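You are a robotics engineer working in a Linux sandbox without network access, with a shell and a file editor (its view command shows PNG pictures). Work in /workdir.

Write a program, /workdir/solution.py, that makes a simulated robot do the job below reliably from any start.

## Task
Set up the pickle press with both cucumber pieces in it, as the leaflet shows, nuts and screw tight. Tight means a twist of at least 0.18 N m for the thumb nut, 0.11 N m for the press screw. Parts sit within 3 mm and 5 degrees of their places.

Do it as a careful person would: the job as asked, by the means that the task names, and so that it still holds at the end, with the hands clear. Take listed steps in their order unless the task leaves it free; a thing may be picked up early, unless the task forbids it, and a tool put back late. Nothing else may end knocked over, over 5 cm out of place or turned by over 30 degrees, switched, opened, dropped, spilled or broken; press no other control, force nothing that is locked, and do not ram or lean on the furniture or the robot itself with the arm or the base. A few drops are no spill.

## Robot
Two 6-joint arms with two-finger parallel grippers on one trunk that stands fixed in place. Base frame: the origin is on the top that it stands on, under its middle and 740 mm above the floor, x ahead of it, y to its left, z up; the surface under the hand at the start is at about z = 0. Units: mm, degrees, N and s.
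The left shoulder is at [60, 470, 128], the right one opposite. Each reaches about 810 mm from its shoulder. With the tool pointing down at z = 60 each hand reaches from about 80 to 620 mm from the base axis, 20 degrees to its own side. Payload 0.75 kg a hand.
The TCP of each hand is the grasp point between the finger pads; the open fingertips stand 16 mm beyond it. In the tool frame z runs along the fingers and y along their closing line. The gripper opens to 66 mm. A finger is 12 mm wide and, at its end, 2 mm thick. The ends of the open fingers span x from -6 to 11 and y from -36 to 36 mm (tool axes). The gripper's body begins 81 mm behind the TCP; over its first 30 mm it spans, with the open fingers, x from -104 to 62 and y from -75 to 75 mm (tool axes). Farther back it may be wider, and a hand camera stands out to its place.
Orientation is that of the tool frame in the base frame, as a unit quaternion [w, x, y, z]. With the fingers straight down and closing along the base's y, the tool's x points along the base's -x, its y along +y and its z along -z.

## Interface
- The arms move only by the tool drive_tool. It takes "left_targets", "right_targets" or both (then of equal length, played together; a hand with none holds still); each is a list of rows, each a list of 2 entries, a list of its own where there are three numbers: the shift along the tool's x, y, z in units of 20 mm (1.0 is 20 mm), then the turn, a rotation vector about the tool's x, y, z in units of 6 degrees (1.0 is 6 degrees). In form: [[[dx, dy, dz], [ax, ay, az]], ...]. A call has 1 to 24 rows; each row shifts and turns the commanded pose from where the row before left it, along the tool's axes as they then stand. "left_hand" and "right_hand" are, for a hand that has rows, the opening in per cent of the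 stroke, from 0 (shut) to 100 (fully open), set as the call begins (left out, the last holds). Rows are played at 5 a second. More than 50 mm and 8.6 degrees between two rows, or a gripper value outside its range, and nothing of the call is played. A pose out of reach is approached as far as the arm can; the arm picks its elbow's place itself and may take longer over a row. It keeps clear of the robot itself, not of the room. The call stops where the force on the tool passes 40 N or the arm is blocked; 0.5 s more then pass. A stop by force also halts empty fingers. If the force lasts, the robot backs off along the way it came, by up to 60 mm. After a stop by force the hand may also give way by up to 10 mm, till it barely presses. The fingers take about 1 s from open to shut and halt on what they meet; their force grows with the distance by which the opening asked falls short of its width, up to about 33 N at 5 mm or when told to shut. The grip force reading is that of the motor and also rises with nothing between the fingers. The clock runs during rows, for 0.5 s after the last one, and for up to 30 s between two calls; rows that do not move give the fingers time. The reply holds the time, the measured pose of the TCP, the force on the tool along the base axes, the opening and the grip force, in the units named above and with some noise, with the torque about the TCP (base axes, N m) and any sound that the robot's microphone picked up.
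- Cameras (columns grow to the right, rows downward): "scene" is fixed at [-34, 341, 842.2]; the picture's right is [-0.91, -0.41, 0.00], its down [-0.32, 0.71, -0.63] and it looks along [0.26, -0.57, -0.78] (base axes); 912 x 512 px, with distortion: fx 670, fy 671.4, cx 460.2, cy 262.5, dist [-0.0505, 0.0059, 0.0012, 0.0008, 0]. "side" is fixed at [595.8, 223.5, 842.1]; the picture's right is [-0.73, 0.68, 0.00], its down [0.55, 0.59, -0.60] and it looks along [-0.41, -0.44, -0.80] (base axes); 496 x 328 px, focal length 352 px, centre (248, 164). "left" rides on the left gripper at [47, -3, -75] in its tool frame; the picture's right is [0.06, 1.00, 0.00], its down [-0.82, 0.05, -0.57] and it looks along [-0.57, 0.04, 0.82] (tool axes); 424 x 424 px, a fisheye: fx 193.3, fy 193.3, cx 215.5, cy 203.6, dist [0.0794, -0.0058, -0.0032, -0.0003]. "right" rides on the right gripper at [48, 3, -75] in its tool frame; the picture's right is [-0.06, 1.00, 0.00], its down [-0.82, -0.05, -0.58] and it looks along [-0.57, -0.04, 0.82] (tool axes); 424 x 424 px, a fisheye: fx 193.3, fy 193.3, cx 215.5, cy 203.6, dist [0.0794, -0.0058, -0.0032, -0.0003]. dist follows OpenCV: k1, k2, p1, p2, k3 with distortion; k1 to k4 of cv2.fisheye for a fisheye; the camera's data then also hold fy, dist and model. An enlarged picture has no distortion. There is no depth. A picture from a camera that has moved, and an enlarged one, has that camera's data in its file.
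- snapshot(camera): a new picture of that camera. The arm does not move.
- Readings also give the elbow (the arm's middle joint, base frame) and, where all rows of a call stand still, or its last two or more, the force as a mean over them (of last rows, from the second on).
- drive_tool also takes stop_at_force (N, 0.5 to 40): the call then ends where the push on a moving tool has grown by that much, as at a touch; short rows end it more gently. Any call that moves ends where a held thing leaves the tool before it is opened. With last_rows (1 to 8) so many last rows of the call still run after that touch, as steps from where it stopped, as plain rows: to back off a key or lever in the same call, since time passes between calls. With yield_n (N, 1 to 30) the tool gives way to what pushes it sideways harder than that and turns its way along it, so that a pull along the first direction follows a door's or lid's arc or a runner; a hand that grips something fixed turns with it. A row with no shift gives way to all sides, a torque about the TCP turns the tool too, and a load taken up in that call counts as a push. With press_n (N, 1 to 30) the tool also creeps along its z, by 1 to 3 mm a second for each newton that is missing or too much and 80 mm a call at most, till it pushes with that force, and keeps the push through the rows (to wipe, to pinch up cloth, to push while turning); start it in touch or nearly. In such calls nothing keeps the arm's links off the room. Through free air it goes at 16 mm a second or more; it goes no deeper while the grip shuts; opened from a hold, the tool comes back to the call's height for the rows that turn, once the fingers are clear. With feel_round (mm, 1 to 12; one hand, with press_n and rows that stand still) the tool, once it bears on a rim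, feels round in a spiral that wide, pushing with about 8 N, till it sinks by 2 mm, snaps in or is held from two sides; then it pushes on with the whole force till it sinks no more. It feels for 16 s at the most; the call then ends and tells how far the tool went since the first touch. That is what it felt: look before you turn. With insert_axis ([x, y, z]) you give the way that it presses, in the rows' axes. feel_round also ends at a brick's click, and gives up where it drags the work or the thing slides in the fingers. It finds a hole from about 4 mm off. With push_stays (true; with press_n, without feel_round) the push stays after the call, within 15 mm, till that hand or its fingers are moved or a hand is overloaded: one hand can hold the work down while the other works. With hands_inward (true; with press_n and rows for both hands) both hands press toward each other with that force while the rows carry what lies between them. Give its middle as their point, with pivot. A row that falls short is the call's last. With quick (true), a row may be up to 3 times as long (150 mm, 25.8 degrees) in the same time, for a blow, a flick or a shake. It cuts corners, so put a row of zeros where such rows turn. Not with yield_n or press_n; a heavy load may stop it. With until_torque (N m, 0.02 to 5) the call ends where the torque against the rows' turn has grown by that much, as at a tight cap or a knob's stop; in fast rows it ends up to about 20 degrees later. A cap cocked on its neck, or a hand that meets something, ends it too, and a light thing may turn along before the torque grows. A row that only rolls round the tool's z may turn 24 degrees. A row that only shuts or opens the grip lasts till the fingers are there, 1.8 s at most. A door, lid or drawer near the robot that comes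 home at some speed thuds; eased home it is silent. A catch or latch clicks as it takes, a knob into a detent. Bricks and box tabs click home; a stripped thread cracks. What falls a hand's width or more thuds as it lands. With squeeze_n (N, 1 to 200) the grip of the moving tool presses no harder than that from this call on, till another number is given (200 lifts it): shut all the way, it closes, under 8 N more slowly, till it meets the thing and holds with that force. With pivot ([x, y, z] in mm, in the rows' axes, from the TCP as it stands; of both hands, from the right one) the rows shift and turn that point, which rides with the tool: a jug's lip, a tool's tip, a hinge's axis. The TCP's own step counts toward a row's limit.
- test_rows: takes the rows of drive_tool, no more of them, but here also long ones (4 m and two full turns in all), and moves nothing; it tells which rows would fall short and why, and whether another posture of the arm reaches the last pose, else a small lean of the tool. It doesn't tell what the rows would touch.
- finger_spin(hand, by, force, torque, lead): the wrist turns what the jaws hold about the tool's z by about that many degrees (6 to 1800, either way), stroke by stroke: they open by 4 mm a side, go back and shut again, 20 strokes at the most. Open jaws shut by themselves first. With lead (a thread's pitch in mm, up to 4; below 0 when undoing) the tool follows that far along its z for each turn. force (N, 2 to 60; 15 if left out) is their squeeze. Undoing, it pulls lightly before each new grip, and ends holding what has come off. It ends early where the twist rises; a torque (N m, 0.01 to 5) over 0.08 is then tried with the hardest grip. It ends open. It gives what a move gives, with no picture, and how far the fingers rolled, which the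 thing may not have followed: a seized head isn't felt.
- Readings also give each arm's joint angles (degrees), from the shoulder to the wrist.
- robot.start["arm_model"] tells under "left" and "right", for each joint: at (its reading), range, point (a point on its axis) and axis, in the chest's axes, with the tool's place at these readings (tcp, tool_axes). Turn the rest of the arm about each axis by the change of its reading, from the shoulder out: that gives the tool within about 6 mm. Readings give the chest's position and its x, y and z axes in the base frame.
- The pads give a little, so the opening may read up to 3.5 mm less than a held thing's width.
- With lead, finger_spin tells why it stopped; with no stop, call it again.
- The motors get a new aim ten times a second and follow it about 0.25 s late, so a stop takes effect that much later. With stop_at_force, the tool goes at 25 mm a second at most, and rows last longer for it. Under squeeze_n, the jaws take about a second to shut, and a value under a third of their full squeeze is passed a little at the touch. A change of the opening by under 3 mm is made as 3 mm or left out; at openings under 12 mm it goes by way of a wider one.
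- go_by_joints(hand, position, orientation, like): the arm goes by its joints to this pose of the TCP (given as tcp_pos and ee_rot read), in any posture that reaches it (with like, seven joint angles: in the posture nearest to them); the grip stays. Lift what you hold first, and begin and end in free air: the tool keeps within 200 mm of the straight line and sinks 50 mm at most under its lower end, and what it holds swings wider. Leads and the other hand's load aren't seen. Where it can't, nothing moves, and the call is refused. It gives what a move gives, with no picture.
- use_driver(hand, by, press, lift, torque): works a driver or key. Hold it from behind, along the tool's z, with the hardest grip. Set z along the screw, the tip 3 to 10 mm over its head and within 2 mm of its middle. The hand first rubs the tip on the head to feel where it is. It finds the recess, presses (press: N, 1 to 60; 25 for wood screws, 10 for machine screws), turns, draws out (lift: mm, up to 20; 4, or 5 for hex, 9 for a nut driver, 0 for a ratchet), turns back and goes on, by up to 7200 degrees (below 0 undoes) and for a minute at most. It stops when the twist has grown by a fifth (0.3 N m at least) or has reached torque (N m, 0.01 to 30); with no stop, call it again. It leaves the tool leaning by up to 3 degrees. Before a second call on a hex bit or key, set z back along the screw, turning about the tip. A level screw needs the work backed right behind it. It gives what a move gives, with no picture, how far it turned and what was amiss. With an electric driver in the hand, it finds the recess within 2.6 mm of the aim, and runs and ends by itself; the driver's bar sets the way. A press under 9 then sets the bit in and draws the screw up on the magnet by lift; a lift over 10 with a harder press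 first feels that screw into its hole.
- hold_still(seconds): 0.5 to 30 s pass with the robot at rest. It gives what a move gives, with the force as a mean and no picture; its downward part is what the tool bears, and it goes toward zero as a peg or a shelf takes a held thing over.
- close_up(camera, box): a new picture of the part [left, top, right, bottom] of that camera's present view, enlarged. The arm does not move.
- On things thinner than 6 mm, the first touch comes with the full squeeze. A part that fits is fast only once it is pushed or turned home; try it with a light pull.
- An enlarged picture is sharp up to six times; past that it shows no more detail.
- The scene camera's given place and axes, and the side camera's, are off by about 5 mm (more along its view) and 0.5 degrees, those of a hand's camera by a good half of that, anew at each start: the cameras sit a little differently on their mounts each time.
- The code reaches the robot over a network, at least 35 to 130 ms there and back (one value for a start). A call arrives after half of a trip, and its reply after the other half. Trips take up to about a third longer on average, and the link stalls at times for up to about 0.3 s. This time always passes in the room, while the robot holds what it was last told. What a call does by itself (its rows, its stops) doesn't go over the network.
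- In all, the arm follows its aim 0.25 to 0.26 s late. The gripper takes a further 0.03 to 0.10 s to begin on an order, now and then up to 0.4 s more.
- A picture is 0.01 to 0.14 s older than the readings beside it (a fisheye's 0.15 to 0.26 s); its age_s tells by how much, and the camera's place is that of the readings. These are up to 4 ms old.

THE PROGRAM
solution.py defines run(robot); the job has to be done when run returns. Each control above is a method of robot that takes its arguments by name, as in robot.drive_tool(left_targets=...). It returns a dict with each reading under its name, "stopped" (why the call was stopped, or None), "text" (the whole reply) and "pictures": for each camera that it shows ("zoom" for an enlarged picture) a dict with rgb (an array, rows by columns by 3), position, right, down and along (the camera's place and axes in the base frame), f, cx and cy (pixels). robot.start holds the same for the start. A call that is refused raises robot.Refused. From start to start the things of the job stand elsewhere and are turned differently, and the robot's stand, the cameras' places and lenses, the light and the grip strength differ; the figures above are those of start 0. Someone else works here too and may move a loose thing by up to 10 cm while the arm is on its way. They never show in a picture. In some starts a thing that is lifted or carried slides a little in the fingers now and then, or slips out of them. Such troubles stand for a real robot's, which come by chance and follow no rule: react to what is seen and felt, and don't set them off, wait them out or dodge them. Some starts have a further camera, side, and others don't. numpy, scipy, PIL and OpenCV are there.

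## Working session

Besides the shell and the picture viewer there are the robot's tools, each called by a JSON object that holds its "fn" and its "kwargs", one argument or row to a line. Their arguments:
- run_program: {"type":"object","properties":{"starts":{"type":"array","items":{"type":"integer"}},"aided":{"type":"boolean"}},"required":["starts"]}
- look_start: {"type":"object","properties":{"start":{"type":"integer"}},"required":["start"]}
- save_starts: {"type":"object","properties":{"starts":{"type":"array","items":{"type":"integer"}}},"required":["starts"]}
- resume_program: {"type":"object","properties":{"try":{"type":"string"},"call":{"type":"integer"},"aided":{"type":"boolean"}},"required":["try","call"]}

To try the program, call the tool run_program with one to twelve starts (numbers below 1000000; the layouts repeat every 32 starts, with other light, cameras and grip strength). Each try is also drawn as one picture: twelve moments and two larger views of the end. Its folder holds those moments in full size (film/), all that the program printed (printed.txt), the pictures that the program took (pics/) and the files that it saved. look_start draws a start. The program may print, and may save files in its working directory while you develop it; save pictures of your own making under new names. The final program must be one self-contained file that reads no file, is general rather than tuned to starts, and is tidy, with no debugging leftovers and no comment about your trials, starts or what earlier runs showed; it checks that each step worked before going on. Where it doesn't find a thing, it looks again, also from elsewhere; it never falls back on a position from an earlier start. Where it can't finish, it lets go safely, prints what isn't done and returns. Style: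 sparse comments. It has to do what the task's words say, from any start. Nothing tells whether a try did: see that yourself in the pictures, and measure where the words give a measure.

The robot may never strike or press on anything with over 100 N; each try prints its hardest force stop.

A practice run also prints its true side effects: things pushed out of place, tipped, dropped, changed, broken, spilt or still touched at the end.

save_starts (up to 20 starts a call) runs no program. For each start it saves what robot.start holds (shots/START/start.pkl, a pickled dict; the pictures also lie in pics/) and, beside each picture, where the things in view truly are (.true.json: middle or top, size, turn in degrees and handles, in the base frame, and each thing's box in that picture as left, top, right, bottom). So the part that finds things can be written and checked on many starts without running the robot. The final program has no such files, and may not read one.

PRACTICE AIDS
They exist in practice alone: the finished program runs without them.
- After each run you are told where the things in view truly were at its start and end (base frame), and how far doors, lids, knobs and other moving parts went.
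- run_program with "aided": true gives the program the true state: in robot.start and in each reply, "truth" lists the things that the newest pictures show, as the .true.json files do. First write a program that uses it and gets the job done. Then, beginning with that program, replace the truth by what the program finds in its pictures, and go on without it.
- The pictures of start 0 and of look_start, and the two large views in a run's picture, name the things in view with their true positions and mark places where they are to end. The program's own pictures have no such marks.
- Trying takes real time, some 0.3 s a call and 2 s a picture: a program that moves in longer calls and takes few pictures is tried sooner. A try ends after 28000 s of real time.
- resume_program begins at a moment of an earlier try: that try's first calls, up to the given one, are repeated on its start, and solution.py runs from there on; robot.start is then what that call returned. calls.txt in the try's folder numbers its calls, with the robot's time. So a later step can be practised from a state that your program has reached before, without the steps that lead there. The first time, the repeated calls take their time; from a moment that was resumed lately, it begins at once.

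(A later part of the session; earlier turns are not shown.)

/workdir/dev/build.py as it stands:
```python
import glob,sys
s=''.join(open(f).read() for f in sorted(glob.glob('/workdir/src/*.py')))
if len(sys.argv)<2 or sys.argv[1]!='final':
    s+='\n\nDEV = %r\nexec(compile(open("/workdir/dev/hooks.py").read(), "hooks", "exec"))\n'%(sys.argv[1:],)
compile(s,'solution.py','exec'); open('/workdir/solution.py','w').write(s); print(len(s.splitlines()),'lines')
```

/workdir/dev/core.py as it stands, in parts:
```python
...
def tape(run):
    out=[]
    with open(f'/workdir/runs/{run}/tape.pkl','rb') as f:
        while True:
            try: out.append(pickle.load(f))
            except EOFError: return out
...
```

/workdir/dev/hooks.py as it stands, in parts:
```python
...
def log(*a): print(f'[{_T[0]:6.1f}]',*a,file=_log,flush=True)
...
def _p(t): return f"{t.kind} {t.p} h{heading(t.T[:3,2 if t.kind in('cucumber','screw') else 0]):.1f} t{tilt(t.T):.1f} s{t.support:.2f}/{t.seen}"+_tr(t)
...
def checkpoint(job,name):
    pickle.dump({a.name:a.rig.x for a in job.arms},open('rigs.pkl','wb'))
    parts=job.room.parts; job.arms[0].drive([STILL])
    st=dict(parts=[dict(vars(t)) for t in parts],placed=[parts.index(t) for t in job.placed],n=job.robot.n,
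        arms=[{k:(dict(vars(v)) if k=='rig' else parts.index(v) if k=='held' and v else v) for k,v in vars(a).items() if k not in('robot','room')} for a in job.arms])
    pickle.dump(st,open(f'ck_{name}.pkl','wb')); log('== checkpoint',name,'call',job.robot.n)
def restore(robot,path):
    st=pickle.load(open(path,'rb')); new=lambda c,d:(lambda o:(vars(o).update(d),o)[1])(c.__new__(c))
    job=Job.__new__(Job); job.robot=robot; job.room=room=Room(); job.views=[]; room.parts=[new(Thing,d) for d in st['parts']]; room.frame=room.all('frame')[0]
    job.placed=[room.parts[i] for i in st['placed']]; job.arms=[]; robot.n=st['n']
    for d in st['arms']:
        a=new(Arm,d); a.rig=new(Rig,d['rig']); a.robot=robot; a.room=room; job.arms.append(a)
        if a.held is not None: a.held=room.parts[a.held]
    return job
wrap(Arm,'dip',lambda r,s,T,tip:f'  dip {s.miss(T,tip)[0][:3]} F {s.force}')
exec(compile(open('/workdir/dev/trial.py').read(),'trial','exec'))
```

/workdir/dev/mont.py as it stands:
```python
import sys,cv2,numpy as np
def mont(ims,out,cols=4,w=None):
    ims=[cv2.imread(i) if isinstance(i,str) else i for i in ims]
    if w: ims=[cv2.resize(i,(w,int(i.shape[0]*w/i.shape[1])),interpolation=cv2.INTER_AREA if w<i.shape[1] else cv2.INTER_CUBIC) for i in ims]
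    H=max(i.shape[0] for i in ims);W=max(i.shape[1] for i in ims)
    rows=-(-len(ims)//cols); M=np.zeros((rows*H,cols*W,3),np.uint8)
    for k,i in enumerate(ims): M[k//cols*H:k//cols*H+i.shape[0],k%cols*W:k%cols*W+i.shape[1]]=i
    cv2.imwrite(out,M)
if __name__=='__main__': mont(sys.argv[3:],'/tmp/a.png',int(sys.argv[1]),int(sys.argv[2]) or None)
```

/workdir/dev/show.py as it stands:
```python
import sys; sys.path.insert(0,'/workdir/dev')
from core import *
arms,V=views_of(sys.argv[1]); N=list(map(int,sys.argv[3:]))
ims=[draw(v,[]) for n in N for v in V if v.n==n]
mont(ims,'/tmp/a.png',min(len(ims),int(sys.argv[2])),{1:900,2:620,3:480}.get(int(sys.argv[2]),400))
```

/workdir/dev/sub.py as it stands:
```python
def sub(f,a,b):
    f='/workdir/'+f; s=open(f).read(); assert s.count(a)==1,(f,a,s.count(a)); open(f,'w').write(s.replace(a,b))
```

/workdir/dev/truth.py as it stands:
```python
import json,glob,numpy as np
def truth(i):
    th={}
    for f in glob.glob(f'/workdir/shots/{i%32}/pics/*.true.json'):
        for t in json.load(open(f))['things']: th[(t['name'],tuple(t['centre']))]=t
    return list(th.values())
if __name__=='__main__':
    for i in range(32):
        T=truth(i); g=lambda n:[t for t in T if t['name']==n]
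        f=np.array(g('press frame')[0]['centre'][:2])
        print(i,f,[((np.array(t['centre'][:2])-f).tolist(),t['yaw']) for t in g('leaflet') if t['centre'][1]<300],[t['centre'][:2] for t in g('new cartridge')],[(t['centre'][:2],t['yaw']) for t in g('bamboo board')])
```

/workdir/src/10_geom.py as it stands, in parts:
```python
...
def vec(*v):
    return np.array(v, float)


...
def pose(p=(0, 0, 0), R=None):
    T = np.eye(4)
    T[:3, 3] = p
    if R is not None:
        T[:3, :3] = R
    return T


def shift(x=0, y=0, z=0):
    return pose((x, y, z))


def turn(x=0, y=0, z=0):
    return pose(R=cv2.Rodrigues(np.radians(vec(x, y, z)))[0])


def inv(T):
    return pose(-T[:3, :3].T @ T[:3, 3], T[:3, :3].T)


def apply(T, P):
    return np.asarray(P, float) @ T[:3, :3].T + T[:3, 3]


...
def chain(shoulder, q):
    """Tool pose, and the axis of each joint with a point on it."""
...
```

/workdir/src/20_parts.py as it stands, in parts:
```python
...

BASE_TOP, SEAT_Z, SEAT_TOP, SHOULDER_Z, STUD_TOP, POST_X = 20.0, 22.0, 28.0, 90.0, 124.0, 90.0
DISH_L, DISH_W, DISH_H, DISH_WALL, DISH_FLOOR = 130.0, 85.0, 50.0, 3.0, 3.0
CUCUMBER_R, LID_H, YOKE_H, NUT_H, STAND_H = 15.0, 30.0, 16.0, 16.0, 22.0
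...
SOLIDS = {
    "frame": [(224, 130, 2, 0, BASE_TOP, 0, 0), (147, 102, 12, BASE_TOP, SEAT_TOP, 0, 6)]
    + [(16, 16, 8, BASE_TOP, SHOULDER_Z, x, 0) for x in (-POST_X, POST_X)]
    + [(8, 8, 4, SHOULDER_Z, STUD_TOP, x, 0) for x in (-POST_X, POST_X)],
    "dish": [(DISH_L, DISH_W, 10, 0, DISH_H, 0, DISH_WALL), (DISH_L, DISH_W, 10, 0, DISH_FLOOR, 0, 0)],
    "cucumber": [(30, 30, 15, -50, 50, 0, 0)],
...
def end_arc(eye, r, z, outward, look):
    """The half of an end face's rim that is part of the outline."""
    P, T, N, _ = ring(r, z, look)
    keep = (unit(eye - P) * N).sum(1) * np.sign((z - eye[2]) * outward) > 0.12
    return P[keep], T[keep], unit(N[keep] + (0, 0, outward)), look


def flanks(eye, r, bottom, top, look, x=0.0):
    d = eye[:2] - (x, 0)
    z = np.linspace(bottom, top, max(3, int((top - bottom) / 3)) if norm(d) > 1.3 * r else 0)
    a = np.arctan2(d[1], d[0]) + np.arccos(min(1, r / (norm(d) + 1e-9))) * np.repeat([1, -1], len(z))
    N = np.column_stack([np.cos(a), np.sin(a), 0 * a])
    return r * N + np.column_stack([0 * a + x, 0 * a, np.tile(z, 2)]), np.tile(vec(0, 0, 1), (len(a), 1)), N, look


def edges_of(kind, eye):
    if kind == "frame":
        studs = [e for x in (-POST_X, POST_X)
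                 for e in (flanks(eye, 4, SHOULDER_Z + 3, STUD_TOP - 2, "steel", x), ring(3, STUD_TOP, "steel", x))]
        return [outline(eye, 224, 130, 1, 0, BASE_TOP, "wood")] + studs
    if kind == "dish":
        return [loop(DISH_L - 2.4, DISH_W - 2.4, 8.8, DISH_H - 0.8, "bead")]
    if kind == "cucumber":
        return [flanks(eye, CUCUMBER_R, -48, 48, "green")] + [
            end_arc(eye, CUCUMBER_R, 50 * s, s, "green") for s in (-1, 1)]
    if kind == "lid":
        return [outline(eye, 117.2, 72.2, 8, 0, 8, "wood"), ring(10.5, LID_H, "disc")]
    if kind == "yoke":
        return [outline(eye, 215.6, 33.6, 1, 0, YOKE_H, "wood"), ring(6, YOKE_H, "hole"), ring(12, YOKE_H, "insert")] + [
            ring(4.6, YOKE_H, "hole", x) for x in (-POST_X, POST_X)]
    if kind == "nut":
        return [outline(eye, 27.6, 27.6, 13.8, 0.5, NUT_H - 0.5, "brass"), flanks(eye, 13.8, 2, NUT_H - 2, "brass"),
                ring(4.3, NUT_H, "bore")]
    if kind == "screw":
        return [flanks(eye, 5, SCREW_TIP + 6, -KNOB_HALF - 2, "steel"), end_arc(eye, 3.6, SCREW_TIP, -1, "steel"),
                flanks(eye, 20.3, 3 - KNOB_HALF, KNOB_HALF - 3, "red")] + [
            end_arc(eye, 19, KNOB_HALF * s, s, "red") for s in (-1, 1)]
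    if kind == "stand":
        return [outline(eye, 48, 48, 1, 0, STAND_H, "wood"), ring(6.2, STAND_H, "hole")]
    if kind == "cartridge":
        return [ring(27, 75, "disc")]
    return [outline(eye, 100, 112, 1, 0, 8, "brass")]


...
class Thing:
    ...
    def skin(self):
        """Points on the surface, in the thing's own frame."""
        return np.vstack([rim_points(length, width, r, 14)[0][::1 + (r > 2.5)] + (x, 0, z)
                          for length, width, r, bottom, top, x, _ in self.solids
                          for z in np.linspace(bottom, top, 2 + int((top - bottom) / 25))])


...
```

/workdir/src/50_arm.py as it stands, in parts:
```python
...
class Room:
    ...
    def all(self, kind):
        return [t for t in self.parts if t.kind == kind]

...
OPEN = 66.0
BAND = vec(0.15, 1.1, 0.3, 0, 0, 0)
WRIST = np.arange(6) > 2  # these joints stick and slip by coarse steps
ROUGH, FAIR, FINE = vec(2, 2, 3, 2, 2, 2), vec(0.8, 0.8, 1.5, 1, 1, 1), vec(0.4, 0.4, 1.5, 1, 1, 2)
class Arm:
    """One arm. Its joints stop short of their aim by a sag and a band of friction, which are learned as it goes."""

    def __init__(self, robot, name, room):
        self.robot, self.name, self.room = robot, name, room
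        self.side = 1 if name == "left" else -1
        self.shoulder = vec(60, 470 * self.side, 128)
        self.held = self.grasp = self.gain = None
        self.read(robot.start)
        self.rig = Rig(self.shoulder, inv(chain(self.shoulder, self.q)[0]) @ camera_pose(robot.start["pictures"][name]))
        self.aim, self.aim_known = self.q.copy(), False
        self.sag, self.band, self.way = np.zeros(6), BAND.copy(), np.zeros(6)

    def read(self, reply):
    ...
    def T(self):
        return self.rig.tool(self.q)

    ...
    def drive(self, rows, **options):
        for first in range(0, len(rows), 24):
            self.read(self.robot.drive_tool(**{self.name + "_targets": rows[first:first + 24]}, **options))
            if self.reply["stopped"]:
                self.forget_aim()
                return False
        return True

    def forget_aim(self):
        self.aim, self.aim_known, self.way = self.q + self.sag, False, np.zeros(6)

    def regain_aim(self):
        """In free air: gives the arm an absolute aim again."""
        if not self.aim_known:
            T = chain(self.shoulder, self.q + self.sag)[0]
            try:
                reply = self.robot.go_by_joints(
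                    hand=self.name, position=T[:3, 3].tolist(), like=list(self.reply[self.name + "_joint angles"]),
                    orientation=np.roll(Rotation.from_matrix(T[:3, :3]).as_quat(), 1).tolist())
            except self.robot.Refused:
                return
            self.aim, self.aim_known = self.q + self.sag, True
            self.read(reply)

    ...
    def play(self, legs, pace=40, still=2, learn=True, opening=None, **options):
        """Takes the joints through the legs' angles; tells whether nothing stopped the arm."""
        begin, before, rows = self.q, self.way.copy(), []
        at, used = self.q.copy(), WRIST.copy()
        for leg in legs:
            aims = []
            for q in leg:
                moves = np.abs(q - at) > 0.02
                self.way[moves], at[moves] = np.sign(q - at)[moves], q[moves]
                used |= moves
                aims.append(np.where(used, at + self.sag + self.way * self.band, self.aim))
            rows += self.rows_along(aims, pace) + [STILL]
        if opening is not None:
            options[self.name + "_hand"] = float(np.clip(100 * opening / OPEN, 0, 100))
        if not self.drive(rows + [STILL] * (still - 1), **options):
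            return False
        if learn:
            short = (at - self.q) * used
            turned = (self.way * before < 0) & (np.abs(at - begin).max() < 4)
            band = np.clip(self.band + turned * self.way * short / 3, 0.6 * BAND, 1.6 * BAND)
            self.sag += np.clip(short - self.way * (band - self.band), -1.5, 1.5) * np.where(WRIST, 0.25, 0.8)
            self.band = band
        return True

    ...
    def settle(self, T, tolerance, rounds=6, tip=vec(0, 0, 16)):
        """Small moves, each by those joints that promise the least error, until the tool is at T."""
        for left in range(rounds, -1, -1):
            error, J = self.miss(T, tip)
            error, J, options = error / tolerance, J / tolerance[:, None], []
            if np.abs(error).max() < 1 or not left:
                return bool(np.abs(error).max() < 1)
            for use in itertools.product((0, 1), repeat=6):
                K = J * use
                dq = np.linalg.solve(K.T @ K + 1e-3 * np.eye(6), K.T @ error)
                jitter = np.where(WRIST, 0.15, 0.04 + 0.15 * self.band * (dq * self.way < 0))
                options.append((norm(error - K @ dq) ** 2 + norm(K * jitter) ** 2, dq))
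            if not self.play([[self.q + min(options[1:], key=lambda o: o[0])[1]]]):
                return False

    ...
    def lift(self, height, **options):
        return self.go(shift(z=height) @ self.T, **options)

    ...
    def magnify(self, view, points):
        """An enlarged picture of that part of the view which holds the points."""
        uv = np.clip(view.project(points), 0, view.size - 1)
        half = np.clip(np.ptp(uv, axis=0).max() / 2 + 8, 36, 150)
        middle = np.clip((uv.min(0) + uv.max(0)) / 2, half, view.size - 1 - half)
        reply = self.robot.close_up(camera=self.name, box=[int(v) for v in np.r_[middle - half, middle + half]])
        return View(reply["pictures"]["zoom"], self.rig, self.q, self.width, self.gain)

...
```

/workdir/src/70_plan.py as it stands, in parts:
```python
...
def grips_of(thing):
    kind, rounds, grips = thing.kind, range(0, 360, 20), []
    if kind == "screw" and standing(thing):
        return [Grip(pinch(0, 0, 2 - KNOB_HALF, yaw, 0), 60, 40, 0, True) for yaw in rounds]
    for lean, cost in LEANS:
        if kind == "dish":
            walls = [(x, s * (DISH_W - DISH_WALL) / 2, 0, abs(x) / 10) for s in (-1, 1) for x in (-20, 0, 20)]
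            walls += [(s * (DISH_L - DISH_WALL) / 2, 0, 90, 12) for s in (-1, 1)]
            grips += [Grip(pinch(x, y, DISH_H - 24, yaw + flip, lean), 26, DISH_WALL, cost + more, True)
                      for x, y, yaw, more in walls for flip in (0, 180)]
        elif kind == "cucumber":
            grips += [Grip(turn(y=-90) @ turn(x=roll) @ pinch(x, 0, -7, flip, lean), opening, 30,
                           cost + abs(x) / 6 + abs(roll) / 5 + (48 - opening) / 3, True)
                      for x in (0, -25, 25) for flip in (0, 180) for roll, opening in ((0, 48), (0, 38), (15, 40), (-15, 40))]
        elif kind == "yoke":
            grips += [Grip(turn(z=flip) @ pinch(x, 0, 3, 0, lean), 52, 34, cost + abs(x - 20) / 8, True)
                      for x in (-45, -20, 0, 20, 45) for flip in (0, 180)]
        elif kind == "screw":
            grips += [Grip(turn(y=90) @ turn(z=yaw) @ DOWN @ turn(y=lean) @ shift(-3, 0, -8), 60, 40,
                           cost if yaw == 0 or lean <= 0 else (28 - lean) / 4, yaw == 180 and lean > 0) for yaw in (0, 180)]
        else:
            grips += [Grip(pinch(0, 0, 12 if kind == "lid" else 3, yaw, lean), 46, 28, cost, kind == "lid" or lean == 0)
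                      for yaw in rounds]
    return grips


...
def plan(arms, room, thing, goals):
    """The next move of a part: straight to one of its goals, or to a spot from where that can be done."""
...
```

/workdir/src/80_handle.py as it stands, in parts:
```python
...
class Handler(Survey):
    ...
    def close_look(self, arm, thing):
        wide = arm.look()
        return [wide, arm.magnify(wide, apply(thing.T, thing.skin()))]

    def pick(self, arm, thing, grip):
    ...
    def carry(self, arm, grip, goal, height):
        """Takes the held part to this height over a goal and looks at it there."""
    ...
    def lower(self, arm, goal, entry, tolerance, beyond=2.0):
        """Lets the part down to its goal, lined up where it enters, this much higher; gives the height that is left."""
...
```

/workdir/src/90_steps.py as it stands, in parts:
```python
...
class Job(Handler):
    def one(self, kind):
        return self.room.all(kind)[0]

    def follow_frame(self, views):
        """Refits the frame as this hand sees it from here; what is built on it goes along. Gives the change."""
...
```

{"fn": "run_program", "kwargs": {
  "starts": [32,35],
  "aided": true
}}

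```text
start 32: the program ran to its end; ended at 272 s after 172 calls; force stops 0; side effects: none; picture: runs/014_start32/film.png
truly, at the start (base frame, mm): enamel dish middle [412.0, 57.0, 25.0], turned 92.0 degrees; cucumber piece middle [198.0, -188.0, 15.0], turned -81.0 degrees; cucumber piece middle [219.0, -11.0, 21.0], turned -105.0 degrees; drop lid middle [370.0, -448.0, 15.0], turned 161.0 degrees; yoke bar middle [269.0, -195.0, 8.0], turned -83.0 degrees; thumb nut middle [164.0, -303.0, 8.0], turned -12.0 degrees; thumb nut middle [147.0, -366.0, 8.0], turned 79.0 degrees; press screw middle [388.0, -335.0, 21.0], turned -5.0 degrees; lock knob middle [355.0, 420.0, 159.0], turned -90.0 degrees; filter housing middle [355.0, 420.0, 87.0], turned 90.0 degrees; stained cartridge middle [355.0, 420.0, 70.0], turned 90.0 degrees; leaflet middle [614.0, 450.0, 133.0], turned -90.0 degrees; screw stand middle [300.0, -348.0, 11.0], turned -90.0 degrees; steel tray middle [335.0, 610.0, 14.0], turned -90.0 degrees; new cartridge middle [335.0, 250.0, 38.0], turned 90.0 degrees; press frame middle [395.0, -170.0, 62.0], turned -90.0 degrees
truly, at the end (base frame, mm): enamel dish middle [394.0, -169.0, 47.0], turned 90.0 degrees; cucumber piece middle [417.0, -168.0, 41.0], turned -91.0 degrees; cucumber piece middle [371.0, -169.0, 41.0], turned -89.0 degrees; drop lid middle [395.0, -170.0, 71.0], turned -90.0 degrees; yoke bar middle [395.0, -170.0, 100.0], turned -90.0 degrees; thumb nut middle [164.0, -303.0, 8.0], turned -12.0 degrees; thumb nut middle [147.0, -366.0, 8.0], turned 79.0 degrees; press screw middle [388.0, -335.0, 21.0], turned -5.0 degrees; lock knob middle [355.0, 420.0, 159.0], turned -90.0 degrees; sealing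 collar middle [355.0, 420.0, 116.0], turned -90.0 degrees; filter housing middle [355.0, 420.0, 87.0], turned 90.0 degrees; stained cartridge middle [355.0, 420.0, 70.0], turned 90.0 degrees; screw stand middle [300.0, -348.0, 11.0], turned -90.0 degrees; new cartridge middle [335.0, 250.0, 38.0], turned 90.0 degrees; steel tray middle [335.0, 610.0, 14.0], turned -90.0 degrees; press frame middle [395.0, -170.0, 62.0], turned -90.0 degrees

start 35: the program ran to its end; ended at 320 s after 205 calls; force stops 0; side effects: none; picture: runs/014_start35/film.png
truly, at the start (base frame, mm): enamel dish middle [447.0, 219.0, 25.0], turned 10.0 degrees; cucumber piece middle [245.0, 263.0, 15.0], turned -2.0 degrees; cucumber piece middle [350.0, 110.0, 15.0], turned 171.0 degrees; drop lid middle [298.0, -360.0, 15.0], turned 17.0 degrees; yoke bar middle [235.0, -72.0, 8.0], turned -89.0 degrees; thumb nut middle [133.0, -34.0, 8.0], turned 127.0 degrees; thumb nut middle [104.0, -342.0, 8.0], turned 60.0 degrees; press screw middle [128.0, -222.0, 21.0], turned 118.0 degrees; bamboo board middle [225.0, 145.0, 5.0], turned -90.0 degrees; press frame middle [345.0, -70.0, 62.0], turned -90.0 degrees; screw stand middle [250.0, -248.0, 11.0], turned -90.0 degrees; leaflet middle [552.0, -112.0, 133.0], turned -90.0 degrees; new cartridge middle [285.0, 350.0, 38.0], turned 90.0 degrees
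truly, at the end (base frame, mm): enamel dish middle [346.0, -70.0, 47.0], turned -90.0 degrees; cucumber piece middle [370.0, -69.0, 41.0], turned -90.0 degrees; cucumber piece middle [322.0, -68.0, 41.0], turned 90.0 degrees; drop lid middle [344.0, -69.0, 71.0], turned 91.0 degrees; yoke bar middle [346.0, -69.0, 100.0], turned -90.0 degrees; thumb nut middle [133.0, -34.0, 8.0], turned 127.0 degrees; thumb nut middle [104.0, -342.0, 8.0], turned 60.0 degrees; press screw middle [128.0, -222.0, 21.0], turned 118.0 degrees; lock knob middle [305.0, 520.0, 159.0], turned -90.0 degrees; sealing collar middle [305.0, 520.0, 116.0], turned -90.0 degrees; filter housing middle [305.0, 520.0, 87.0], turned 90.0 degrees; stained cartridge middle [305.0, 520.0, 70.0], turned 90.0 degrees; new cartridge middle [285.0, 350.0, 38.0], turned 90.0 degrees; screw stand middle [250.0, -248.0, 11.0], turned -90.0 degrees; leaflet middle [563.0, 550.0, 133.0], turned -90.0 degrees; bamboo board middle [225.0, 145.0, 5.0], turned -90.0 degrees
```

```bash
cd /workdir && tail -n +15 runs/014_start32/log.txt | cut -c10-170 | grep -v 'True frame'; echo; tail -n +15 runs/014_start35/log.txt | cut -c10-170 | grep -v 'refit.*True\|settle\|picked'
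```

```text
== checkpoint survey call 50
PLAN dish [410.76  56.     0.02] right final=True cost 5.0 lean 16 G [-3.31 41.   42.98] goal [ 393.23 -170.85   21.9 ]
  refit #53 False dish [410.76  56.     0.02] h91.9 t0.2 s0.22/35 TRUE [335.0, 90.0, 25.0] 89.0
  spot #53 True dish [334.13  89.69   0.2 ] h88.5 t0.1 s0.22/35 TRUE [335.0, 90.0, 25.0] 89.0
!! pick Retry  1256
PLAN dish [334.13  89.69   0.2 ] right final=True cost 4.9 lean 16 G [-3.31 41.   42.98] goal [ 393.23 -170.85   21.9 ]
  refit #56 True dish [334.43  89.33   0.5 ] h88.8 t0.2 s0.91/153 TRUE [335.0, 90.0, 25.0] 89.0
  spot #56 False cartridge [335.87 249.95  -0.08] h-1.1 t0.0 s0.93/80 TRUE [335.0, 250.0, 38.0] 90.0
  settle [-1.1  -0.   -2.13] -> [ 0.23 -0.24  1.18  0.35 -0.04  0.13] 2 True
  settle [ 0.04  2.03 -2.51] -> [-0.19 -1.23 -0.02 -0.06  0.25 -0.18] 3 False
  picked #64 w 2.5 off [ 0.13  0.   -0.34  0.   -0.25  0.02]
  refit #69 True dish [ 392.44 -172.34   47.73] h90.2 t0.6 s0.86/106 TRUE [394.0, -171.0, 72.0] 90.0
  inspect #69 w 2.5 off [-0.57  0.14 -0.99  0.42 -0.38 -0.7 ] dish [ 392.44 -172.34   47.73] h90.2 t0.6 s0.86/106 TRUE [394.0, -171.0, 72.0] 90.0
  settle [-0.69 -0.27 -1.59] -> [-0.11  0.52 -0.12  0.15  0.    0.07] 1 True
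  dip [ 0.39  0.37 -1.  ] F [-4.3 -3.7 -0.6]
  lower #73 [ 0.79  0.51  0.18  0.18 -0.01  0.07] F [ 4.1  3.1 -2.1]
  refit #78 True dish [ 393.03 -170.84   22.66] h89.3 t0.2 s0.88/157 TRUE [396.0, -169.0, 47.0] 90.0
  check #78 [-0.41  0.7   0.27  0.04 -0.09 -0.24]
== checkpoint seat_dish call 79
PLAN cucumber [ 195.94 -187.34   14.7 ] right final=True cost 1.6 lean 1 G [-9.  0. -0.] goal [ 410.05 -171.12   44.64]
  refit #82 True cucumber [ 196.31 -187.28   15.47] h98.9 t90.5 s0.98/176 TRUE [198.0, -188.0, 15.0] -81.0
  settle [1.08 0.37 0.35] -> [ 1.01  0.84  1.64  0.18 -0.43 -0.22] 1 True
  settle [ 0.8  -1.1   0.19] -> [-0.93  0.83  1.11  0.04 -0.14  0.34] 3 False
  picked #89 w 27.7 off [-1.22  0.01 -1.21 -0.06 -0.11 -0.32]
  refit #93 True cucumber [ 409.42 -169.57  105.32] h89.4 t88.8 s0.72/100 TRUE [410.0, -168.0, 107.0] -90.0
  inspect #93 w 27.7 off [-1.39  0.34 -0.22 -0.09 -1.35  0.11] cucumber [ 409.42 -169.57  105.32] h89.4 t88.8 s0.72/100 TRUE [410.0, -168.0, 107.0] -90.0
  dip [0.67 0.39 0.98] F [-4.  -3.6 -1.4]
  lower #96 [-0.51 -0.1  -0.41 -0.25  0.23 -0.4 ] F [1.1 0.5 1.9]
  refit #101 True cucumber [ 413.67 -169.88   37.87] h90.2 t88.7 s0.66/117 TRUE [415.0, -169.0, 41.0] -90.0
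  check #101 [ 4.27  0.53 -6.28  1.22  5.24  0.78]
PLAN cucumber [218.33 -11.02  20.53] right final=True cost 8.2 lean 0 G [-9.  0. -0.] goal [ 375.4  -170.09   44.21]
  refit #104 True cucumber [218.19 -10.72  20.85] h74.3 t89.6 s0.96/169 TRUE [219.0, -11.0, 21.0] -105.0
  settle [-0.38  1.51  0.52] -> [-0.13 -0.86 -0.16 -0.05  0.1   0.25] 1 True
  settle [ 0.24 -0.08 -1.55] -> [-0.15  0.01  1.94  0.19  0.09  0.24] 3 False
  picked #111 w 27.7 off [ 0.3   0.02 -1.85 -0.14 -0.15 -0.25]
  refit #115 True cucumber [ 375.44 -168.76  106.57] h89.2 t87.9 s0.80/108 TRUE [378.0, -168.0, 109.0] -90.0
  inspect #115 w 27.7 off [-0.38  0.31 -0.24 -0.12 -2.01 -0.82] cucumber [ 375.44 -168.76  106.57] h89.2 t87.9 s0.80/108 TRUE [378.0, -168.0, 109.0] -90.0
  dip [-0.7  -0.73  0.36] F [-4.8 -3.5 -1. ]
  lower #118 [-0.64  0.7   4.62 -0.15  0.01 -0.09] F [-0.4  0.3 15.6]
  refit #123 True cucumber [ 368.03 -168.72   38.09] h90.0 t88.0 s0.72/126 TRUE [371.0, -169.0, 41.0] -89.0
  check #123 [-7.91  0.75 -8.06  1.66 -4.75  0.6 ]
== checkpoint load_cucumbers call 124
PLAN lid [ 366.82 -449.04   -0.42] right final=True cost 0.8 lean 0 G [ 0. -0. 28.] goal [ 392.97 -169.72   57.11]
  refit #128 True lid [ 367.6  -447.8     0.13] h160.8 t0.2 s0.99/208 TRUE [370.0, -448.0, 15.0] 161.0
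  settle [ 0.13 -1.48 -0.97] -> [ 0.04  0.01  0.03 -0.11  0.16  0.08] 1 True
  picked #132 w 28.3 off [-0.67 -0.03  0.3   0.06 -0.08 -0.07]
  refit #137 True lid [ 392.59 -169.6    89.44] h-90.9 t0.6 s0.95/162 TRUE [395.0, -169.0, 104.0] -90.0
  inspect #137 w 28.3 off [-0.97  0.85  0.3   0.14 -0.01 -0.03] lid [ 392.59 -169.6    89.44] h-90.9 t0.6 s0.95/162 TRUE [395.0, -169.0, 104.0] -90.0
  settle [ 0.27  0.96 -1.91] -> [ 0.01 -0.07  1.09  0.46 -0.23 -0.  ] 3 True
  dip [ 0.3  -0.12 -1.14] F [-2.9 -3.3 -0.8]
  lower #143 [ 2.13 -0.62  0.43 -0.12 -0.19 -0.13] F [ 3.2  1.5 13. ]
  refit #148 True lid [ 393.21 -170.58   55.86] h-90.5 t0.2 s0.94/202 TRUE [396.0, -170.0, 71.0] -90.0
  check #148 [ 0.45 -0.17  0.42 -0.09  0.01  0.04]
== checkpoint lay_lid call 149
PLAN yoke [ 266.32 -195.76   -0.09] right final=True cost 1.2 lean 0 G [20.  0. 19.] goal [ 393.38 -171.2    90.17]
  refit #152 True yoke [ 266.61 -195.21    0.48] h96.5 t0.1 s1.00/340 TRUE [269.0, -195.0, 8.0] -83.0
  settle [ 0.67  1.49 -0.2 ] -> [-0.2  -0.37  2.1  -0.24  0.18 -0.33] 2 True
  picked #157 w 33.2 off [ 0.27  0.1  -0.02  0.01 -0.12  0.29]
  refit #161 True yoke [ 393.7  -169.61  141.95] h89.7 t0.4 s0.78/180 TRUE [395.0, -168.0, 150.0] -90.0
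  inspect #161 w 33.2 off [ 0.29  0.54  0.07  0.08 -0.33  0.1 ] yoke [ 393.7  -169.61  141.95] h89.7 t0.4 s0.78/180 TRUE [395.0, -168.0, 150.0] -90.0
  settle [0.7  0.64 0.3 ] -> [ 0.01  0.24  0.81  0.07 -0.14  0.13] 1 True
  dip [-0.43 -0.2  -1.88] F [-2.4 -2.8 -0.7]
  lower #165 [ 0.19  0.29  2.06  0.1  -0.18 -0.15] F [ 1.6  1.9 13.3]
  refit #170 True yoke [ 393.22 -170.27   90.05] h89.3 t0.3 s0.72/233 TRUE [395.0, -170.0, 100.0] -90.0
  check #170 [ 0.08  0.42  0.45  0.12  0.01 -0.32]
== checkpoint fit_yoke call 171
wall 286

== checkpoint survey call 49
PLAN dish [442.45 217.5    0.84] left final=True cost 6.6 lean 16 G [-3.31 41.   42.98] goal [342.11 -71.84  22.23]
  inspect #62 w 2.3 off [ 0.52  0.44 -0.09  0.31 -0.19  0.56] dish [344.26 -71.    38.63] h-90.4 t0.7 s0.89/90 TRUE [347.0, -70.0, 62.0] -90.0
  dip [-0.34  0.13 -3.81] F [-6.5 11.6 -3.4]
  lower #70 [ 0.34 -0.13  4.81  0.42 -0.51 -0.1 ] F [-6.5 11.6 -3.4]
  check #75 [ 0.48 -0.54  0.07 -0.19 -0.08  0.34]
== checkpoint seat_dish call 76
PLAN cucumber [240.05 261.11  15.96] left final=True cost 2.3 lean 0 G [-9.  0. -0.] goal [360.28 -71.58  44.66]
  inspect #87 w 27.7 off [-0.32  0.96  0.93  0.19 -1.81  1.39] cucumber [360.78 -66.89  95.8 ] h-91.1 t89.8 s0.66/94 TRUE [362.0, -65.0, 97.0] -89.0
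  dip [-0.57  1.11 -3.84] F [-4.2 10.5 -1.9]
  lower #92 [ 0.57 -1.11 44.84 -1.46 -0.54 -0.58] F [-4.2 10.5 -1.9]
  check #97 [ 8.23 -1.6  -7.32 -0.82  2.57  0.73]
PLAN cucumber [346.58 108.46  15.61] right final=True cost 17.3 lean 15 G [-8.69  2.33 25.  ] goal [325.41 -72.32  44.84]
  inspect #113 w 27.7 off [-0.12  0.37  3.61 -0.27 -2.51  0.72] cucumber [323.34 -72.61 105.94] h88.6 t88.6 s0.92/122 TRUE [326.0, -70.0, 107.0] 89.0
  dip [-0.23 -0.08  0.  ] F [-4.5 -6.4 -1.2]
  lower #117 [-0.4   0.41  1.85 -0.13  0.03  0.15] F [0.6 0.  5.4]
  check #122 [-5.95  1.7  -4.3  -0.9  -2.76 -0.25]
== checkpoint load_cucumbers call 123
PLAN lid [ 295.4  -362.59   -0.2 ] right final=True cost 0.5 lean 0 G [-0.  0. 28.] goal [342.88 -71.23  55.24]
  inspect #136 w 28.6 off [ 2.95  0.03  1.1  -0.45  1.13 -0.1 ] lid [341.23 -70.53  87.4 ] h90.7 t1.8 s0.93/158 TRUE [344.0, -68.0, 101.0] 91.0
  dip [ 0.   -0.46 -1.35] F [-3.7 -3.8 -0.3]
  lower #142 [-0.74  1.18  1.38  0.06  0.04 -0.08] F [ 0.9  0.4 11.6]
  check #147 [-0.36  1.    0.98  0.61  0.05 -0.01]
== checkpoint lay_lid call 148
PLAN yoke [231.79 -73.89   0.21] right final=True cost 1.6 lean 0 G [20.  0. 19.] goal [341.7  -71.2   89.98]
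  inspect #162 w 33.2 off [-0.49  0.19 -0.92 -0.37 -0.55  0.13] yoke [342.05 -69.8  143.7 ] h90.1 t0.6 s0.75/178 TRUE [344.0, -68.0, 152.0] -90.0
  dip [-0.06 -1.25 -4.77] F [-3.5 -4.5  5.7]
  lower #170 [ 0.06  1.25 33.77 -0.64  0.41  0.3 ] F [-3.5 -4.5  5.7]
  check #175 [ 0.42  1.71 34.57 -0.21 -0.02  0.12]
PLAN yoke [342.47 -70.06 124.23] right final=True cost 1.2 lean 0 G [20.  0. 19.] goal [342.05 -71.77  89.66]
  inspect #189 w 33.2 off [ 0.49  0.22  0.31 -0.64 -0.78  0.06] yoke [341.83 -71.9  141.78] h90.2 t0.9 s0.80/193 TRUE [344.0, -70.0, 149.0] -90.0
  dip [-0.18 -0.48  0.5 ] F [0.  0.4 2.2]
  lower #198 [ 0.67  0.85  2.21 -0.06 -0.3   0.21] F [-0.4 -0.4 15.1]
  check #203 [ 0.81  0.96  0.56  0.07 -0.01 -0.06]
== checkpoint fit_yoke call 204
wall 338
```

View /workdir/runs/014_start32/film.png

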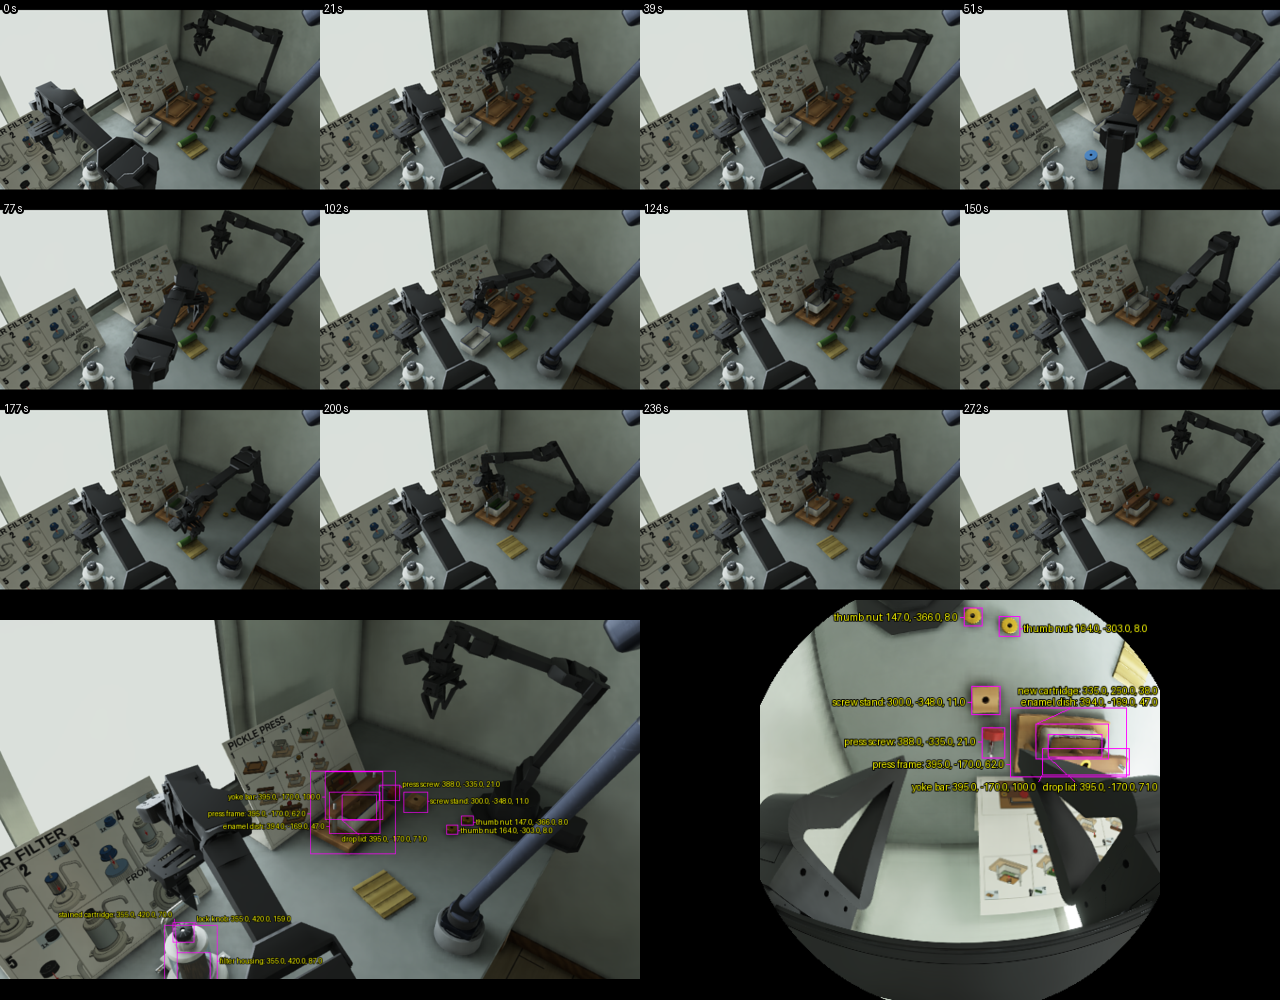

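```bash
cd /workdir
python3 - <<'E'
import sys; sys.path.insert(0,'/workdir/dev')
from sub import sub
sub('src/20_parts.py','20.0, 22.0, 28.0, 90.0, 124.0, 90.0','20.0, 22.0, 28.0, 92.0, 124.0, 90.0')
sub('src/20_parts.py','130.0, 85.0, 50.0, 3.0, 3.0','130.0, 85.0, 50.0, 3.0, 4.0')
sub('src/20_parts.py','flanks(eye, CUCUMBER_R, -48, 48, "green")','flanks(eye, 14.7, -48, 48, "green")')
sub('src/20_parts.py','end_arc(eye, CUCUMBER_R, 50 * s, s, "green")','end_arc(eye, 14.7, 49.8 * s, s, "green")')
sub('src/50_arm.py','BAND = vec(0.15, 1.1, 0.3, 0, 0, 0)','''# By how much a joint's aim has to lead it, going backward and forward, and how far that may vary.
LAG = np.array([(-0.15, -2.3, -0.6, 0, -0.1, 0), (0.15, -0.25, 0.1, 0, -0.1, 0)])
LAG_RANGE = np.array([(0.3, 1.4, 0.8, 0.3, 0.6, 0.2), (0.3, 0.6, 0.7, 0.3, 0.6, 0.2)])''')
sub('src/50_arm.py','Its joints stop short of their aim by a sag and a band of friction, which are learned as it goes.','Its joints lag behind their aim by friction and sag, which are learned as it goes.')
sub('src/50_arm.py','self.sag, self.band, self.way = np.zeros(6), BAND.copy(), np.zeros(6)','self.lag, self.way = LAG.copy(), np.zeros(6)')
sub('src/50_arm.py','self.aim, self.aim_known, self.way = self.q + self.sag, False, np.zeros(6)','self.aim, self.aim_known, self.way = self.q + self.lag.mean(0), False, np.zeros(6)')
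sub('src/50_arm.py','T = chain(self.shoulder, self.q + self.sag)[0]','aim = self.q + self.lag.mean(0)\n            T = chain(self.shoulder, aim)[0]')
sub('src/50_arm.py','self.aim, self.aim_known = self.q + self.sag, True','self.aim, self.aim_known = aim, True')
sub('src/50_arm.py','''        begin, before, rows = self.q, self.way.copy(), []
        at, used = self.q.copy(), WRIST.copy()''','''        at, used, rows = self.q.copy(), WRIST.copy(), []''')
sub('src/50_arm.py','at + self.sag + self.way * self.band','at + np.where(self.way > 0, self.lag[1], self.lag[0])')
s=open('/workdir/src/50_arm.py').read()
a=s.index('        if learn:'); b=s.index('        return True\n\n    def line')
s=s[:a]+'''        if learn and self.aim_known:
            share = np.where(WRIST, 0.25, 0.8 * used * np.array([self.way < 0, self.way > 0]))
            self.lag = np.clip(self.lag + share * (at - self.q), LAG - LAG_RANGE, LAG + LAG_RANGE)
'''+s[b:]
open('/workdir/src/50_arm.py','w').write(s)
sub('src/50_arm.py','0.04 + 0.15 * self.band * (dq * self.way < 0)','0.04 + 0.08 * np.ptp(LAG, axis=0) * (dq * self.way < 0)')
sub('dev/hooks.py',"a=new(Arm,d); a.rig","a=new(Arm,dict(dict(lag=LAG.copy()),**d)); a.rig")
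sub('src/70_plan.py','12 if kind == "lid" else 3, yaw','12 if kind == "lid" else 5, yaw')
E
cat > dev/x.py <<'E'
room=job.room; nut=room.all('nut')[0]; room.frame.solids=SOLIDS['frame']; y=job.one('yoke'); y.T=shift(z=2)@y.T
goals=[room.frame.T@shift(s*POST_X,0,STUD_TOP-3)@turn(z=a) for s in(-1,1) for a in range(0,360,45)]
m=plan(job.arms,room,nut,goals); arm=m.arm
job.pick(arm,nut,m.grip)
goal=m.goal; side=arm.T@inv(nut.T)
wide=job.carry(arm,m.grip,pose((goal@arm.grasp)[:3,:3]@vec(-24,0,0))@goal,16)
z=arm.magnify(wide,apply(goal,nut.skin()))
goal=job.follow_frame([wide,z])@goal
checkpoint(job,'stand_screw')
job.lower(arm,goal,3,FINE,4)
job.close_look(arm,nut)
for k in range(4):
    arm.read(robot.finger_spin(hand=arm.name,by=720,force=12,torque=0.25,lead=1.25)); log(arm.T[:3,3],arm.q,arm.width,arm.force)
    job.close_look(arm,nut); log(_p(nut))
arm.forget_aim(); arm.held=None; arm.lift(40)
E
python3 dev/build.py x 014_start32 fit_yoke
```

```text
1436 lines
```

{"fn": "resume_program", "kwargs": {
  "try": "014_start32",
  "call": 171,
  "aided": true
}}

```text
start 32: the program ran to its end; ended at 424 s after 37 calls; force stops 0; side effects: none; picture: runs/015_start32/film.png
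truly, at the start (base frame, mm): enamel dish middle [412.0, 57.0, 25.0], turned 92.0 degrees; cucumber piece middle [198.0, -188.0, 15.0], turned -81.0 degrees; cucumber piece middle [219.0, -11.0, 21.0], turned -105.0 degrees; drop lid middle [370.0, -448.0, 15.0], turned 161.0 degrees; yoke bar middle [269.0, -195.0, 8.0], turned -83.0 degrees; thumb nut middle [164.0, -303.0, 8.0], turned -12.0 degrees; thumb nut middle [147.0, -366.0, 8.0], turned 79.0 degrees; press screw middle [388.0, -335.0, 21.0], turned -5.0 degrees; lock knob middle [355.0, 420.0, 159.0], turned -90.0 degrees; filter housing middle [355.0, 420.0, 87.0], turned 90.0 degrees; stained cartridge middle [355.0, 420.0, 70.0], turned 90.0 degrees; leaflet middle [614.0, 450.0, 133.0], turned -90.0 degrees; screw stand middle [300.0, -348.0, 11.0], turned -90.0 degrees; steel tray middle [335.0, 610.0, 14.0], turned -90.0 degrees; new cartridge middle [335.0, 250.0, 38.0], turned 90.0 degrees; press frame middle [395.0, -170.0, 62.0], turned -90.0 degrees
truly, at the end (base frame, mm): enamel dish middle [394.0, -169.0, 47.0], turned 90.0 degrees; cucumber piece middle [417.0, -168.0, 41.0], turned -91.0 degrees; cucumber piece middle [371.0, -169.0, 41.0], turned -89.0 degrees; drop lid middle [395.0, -170.0, 71.0], turned -90.0 degrees; yoke bar middle [395.0, -170.0, 100.0], turned -90.0 degrees; thumb nut middle [164.0, -303.0, 8.0], turned -12.0 degrees; thumb nut middle [217.0, -296.0, 8.0], turned -22.0 degrees; press screw middle [388.0, -335.0, 21.0], turned -5.0 degrees; lock knob middle [355.0, 420.0, 159.0], turned -90.0 degrees; filter housing middle [355.0, 420.0, 87.0], turned 90.0 degrees; stained cartridge middle [355.0, 420.0, 70.0], turned 90.0 degrees; screw stand middle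 [300.0, -348.0, 11.0], turned -90.0 degrees; new cartridge middle [335.0, 250.0, 38.0], turned 90.0 degrees; press frame middle [395.0, -170.0, 62.0], turned -90.0 degrees; steel tray middle [335.0, 610.0, 14.0], turned -90.0 degrees; leaflet middle [614.0, 450.0, 133.0], turned -90.0 degrees
```

```bash
cd /workdir && cat runs/015_start32/log.txt | cut -c1-400; python3 dev/show.py 015_start32 4 $(python3 - <<'E'
import sys; sys.path.insert(0,'/workdir/dev')
from core import *
print(*[n for n,(a,k,r) in enumerate(tape('015_start32')) if a=='close_up'][:8])
E
)
```

```text
[   0.0] PLAN nut [ 144.14 -365.71    0.07] right final=False cost 29.3 lean 16 G [ 2.53  2.13 21.98] goal [ 230. -275.    0.]
[ 273.3]   refit #174 True nut [ 144.42 -364.93    0.06] h7.0 t0.0 s1.00/80 TRUE [147.0, -366.0, 8.0] 79.0
[ 280.3]   settle [-0.15 -0.06 -2.4 ] -> [ 0.4   0.21 -0.73 -0.12  0.21 -0.23] 3 True
[ 281.8]   picked #180 w 25.8 off [-0.46  0.03  1.12 -0.07  0.41  0.05]
[ 289.2]   refit #184 True nut [ 247.69 -260.32    7.74] h-0.4 t1.3 s0.96/71 TRUE [249.0, -261.0, 16.0] 74.0
[ 289.2]   inspect #184 w 25.8 off [-1.45  0.31  0.58 -0.15 -1.07  0.03] nut [ 247.69 -260.32    7.74] h-0.4 t1.3 s0.96/71 TRUE [249.0, -261.0, 16.0] 74.0
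[ 289.2]   refit #185 False frame [ 392.77 -170.66   -0.41] h89.6 t0.2 s0.00/0 TRUE [395.0, -170.0, 62.0] -90.0
[ 290.6] == checkpoint stand_screw call 186
[ 294.6]   settle [0.64 0.91 1.4 ] -> [ 0.33  0.08 -0.67  0.15 -0.07 -0.25] 2 True
[ 296.4]   dip [-1.5  -1.81 -2.39] F [-4.8 -5.1  6.6]
[ 297.7]   lower #191 [ 1.46  1.67 -0.15  0.44 -0.2   0.02] F [4.1 5.1 4.5]
[ 356.3]   > finger_spin 194 | fingers rolled: 720.0 / strokes: 6
[ 356.3] [ 230.32 -269.43   25.92] [ 48.59   6.83 124.95   1.84  63.62   7.62] 61.4 [ 1.1 -0.4 -0.1]
[ 356.3] nut [ 228.47 -270.52    2.98] h3.1 t1.2 s0.96/71 TRUE [230.0, -273.0, 8.0] 116.0
[ 411.6] STOPPED finger_spin the grip shut on nothing
[ 411.6]   > finger_spin 197 | fingers rolled: 500.0 / strokes: 4 / stopped: the grip shut on nothing
[ 411.6] [ 225.95 -268.15   26.91] [ 49.61   6.15 125.55   1.68  63.28 -33.  ] 0.0 [ 0.1 -0.7  0.3]
[ 411.6] nut [ 221.51 -268.06    4.31] h43.6 t11.7 s0.96/71 TRUE [217.0, -296.0, 8.0] -22.0
[ 414.1] STOPPED finger_spin the jaws are shut, and hold nothing
[ 414.1]   > finger_spin 200 | fingers rolled: 0.0 / strokes: 0 / stopped: the jaws are shut, and hold nothing
[ 414.1] [ 225.95 -268.06   26.82] [ 49.62   6.18 125.54   1.69  63.27 -32.99] 0.0 [-1.1 -1.4  1. ]
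[ 414.1] nut [ 221.51 -267.96    4.22] h43.6 t11.7 s0.96/71 TRUE [217.0, -296.0, 8.0] -22.0
[ 416.6] STOPPED finger_spin the jaws are shut, and hold nothing
[ 416.6]   > finger_spin 203 | fingers rolled: 0.0 / strokes: 0 / stopped: the jaws are shut, and hold nothing
[ 416.6] [ 225.84 -268.14   26.72] [ 49.64   6.18 125.57   1.67  63.26 -32.98] 0.0 [-0.1  0.1  0.3]
[ 416.6] nut [ 221.4  -268.06    4.12] h43.6 t11.7 s0.96/71 TRUE [217.0, -296.0, 8.0] -22.0
[ 423.9] wall 160Traceback (most recent call last):
  File "/workdir/dev/show.py", line 3, in <module>
    arms,V=views_of(sys.argv[1]); N=list(map(int,sys.argv[3:]))
           ~~~~~~~~^^^^^^^^^^^^^
  File "/workdir/dev/core.py", line 54, in views_of
    arms={h:Arm(R,h,Room()) for h in SHO}; V=[]
            ~~~^^^^^^^^^^^^
  File "/workdir/src/50_arm.py", line 55, in __init__
    self.rig = Rig(self.shoulder, inv(chain(self.shoulder, self.q)[0]) @ camera_pose(robot.start["pictures"][name]))
                                                                                     ~~~~~~~~~~~~~~~~~~~~~~~^^^^^^
KeyError: 'left'
```

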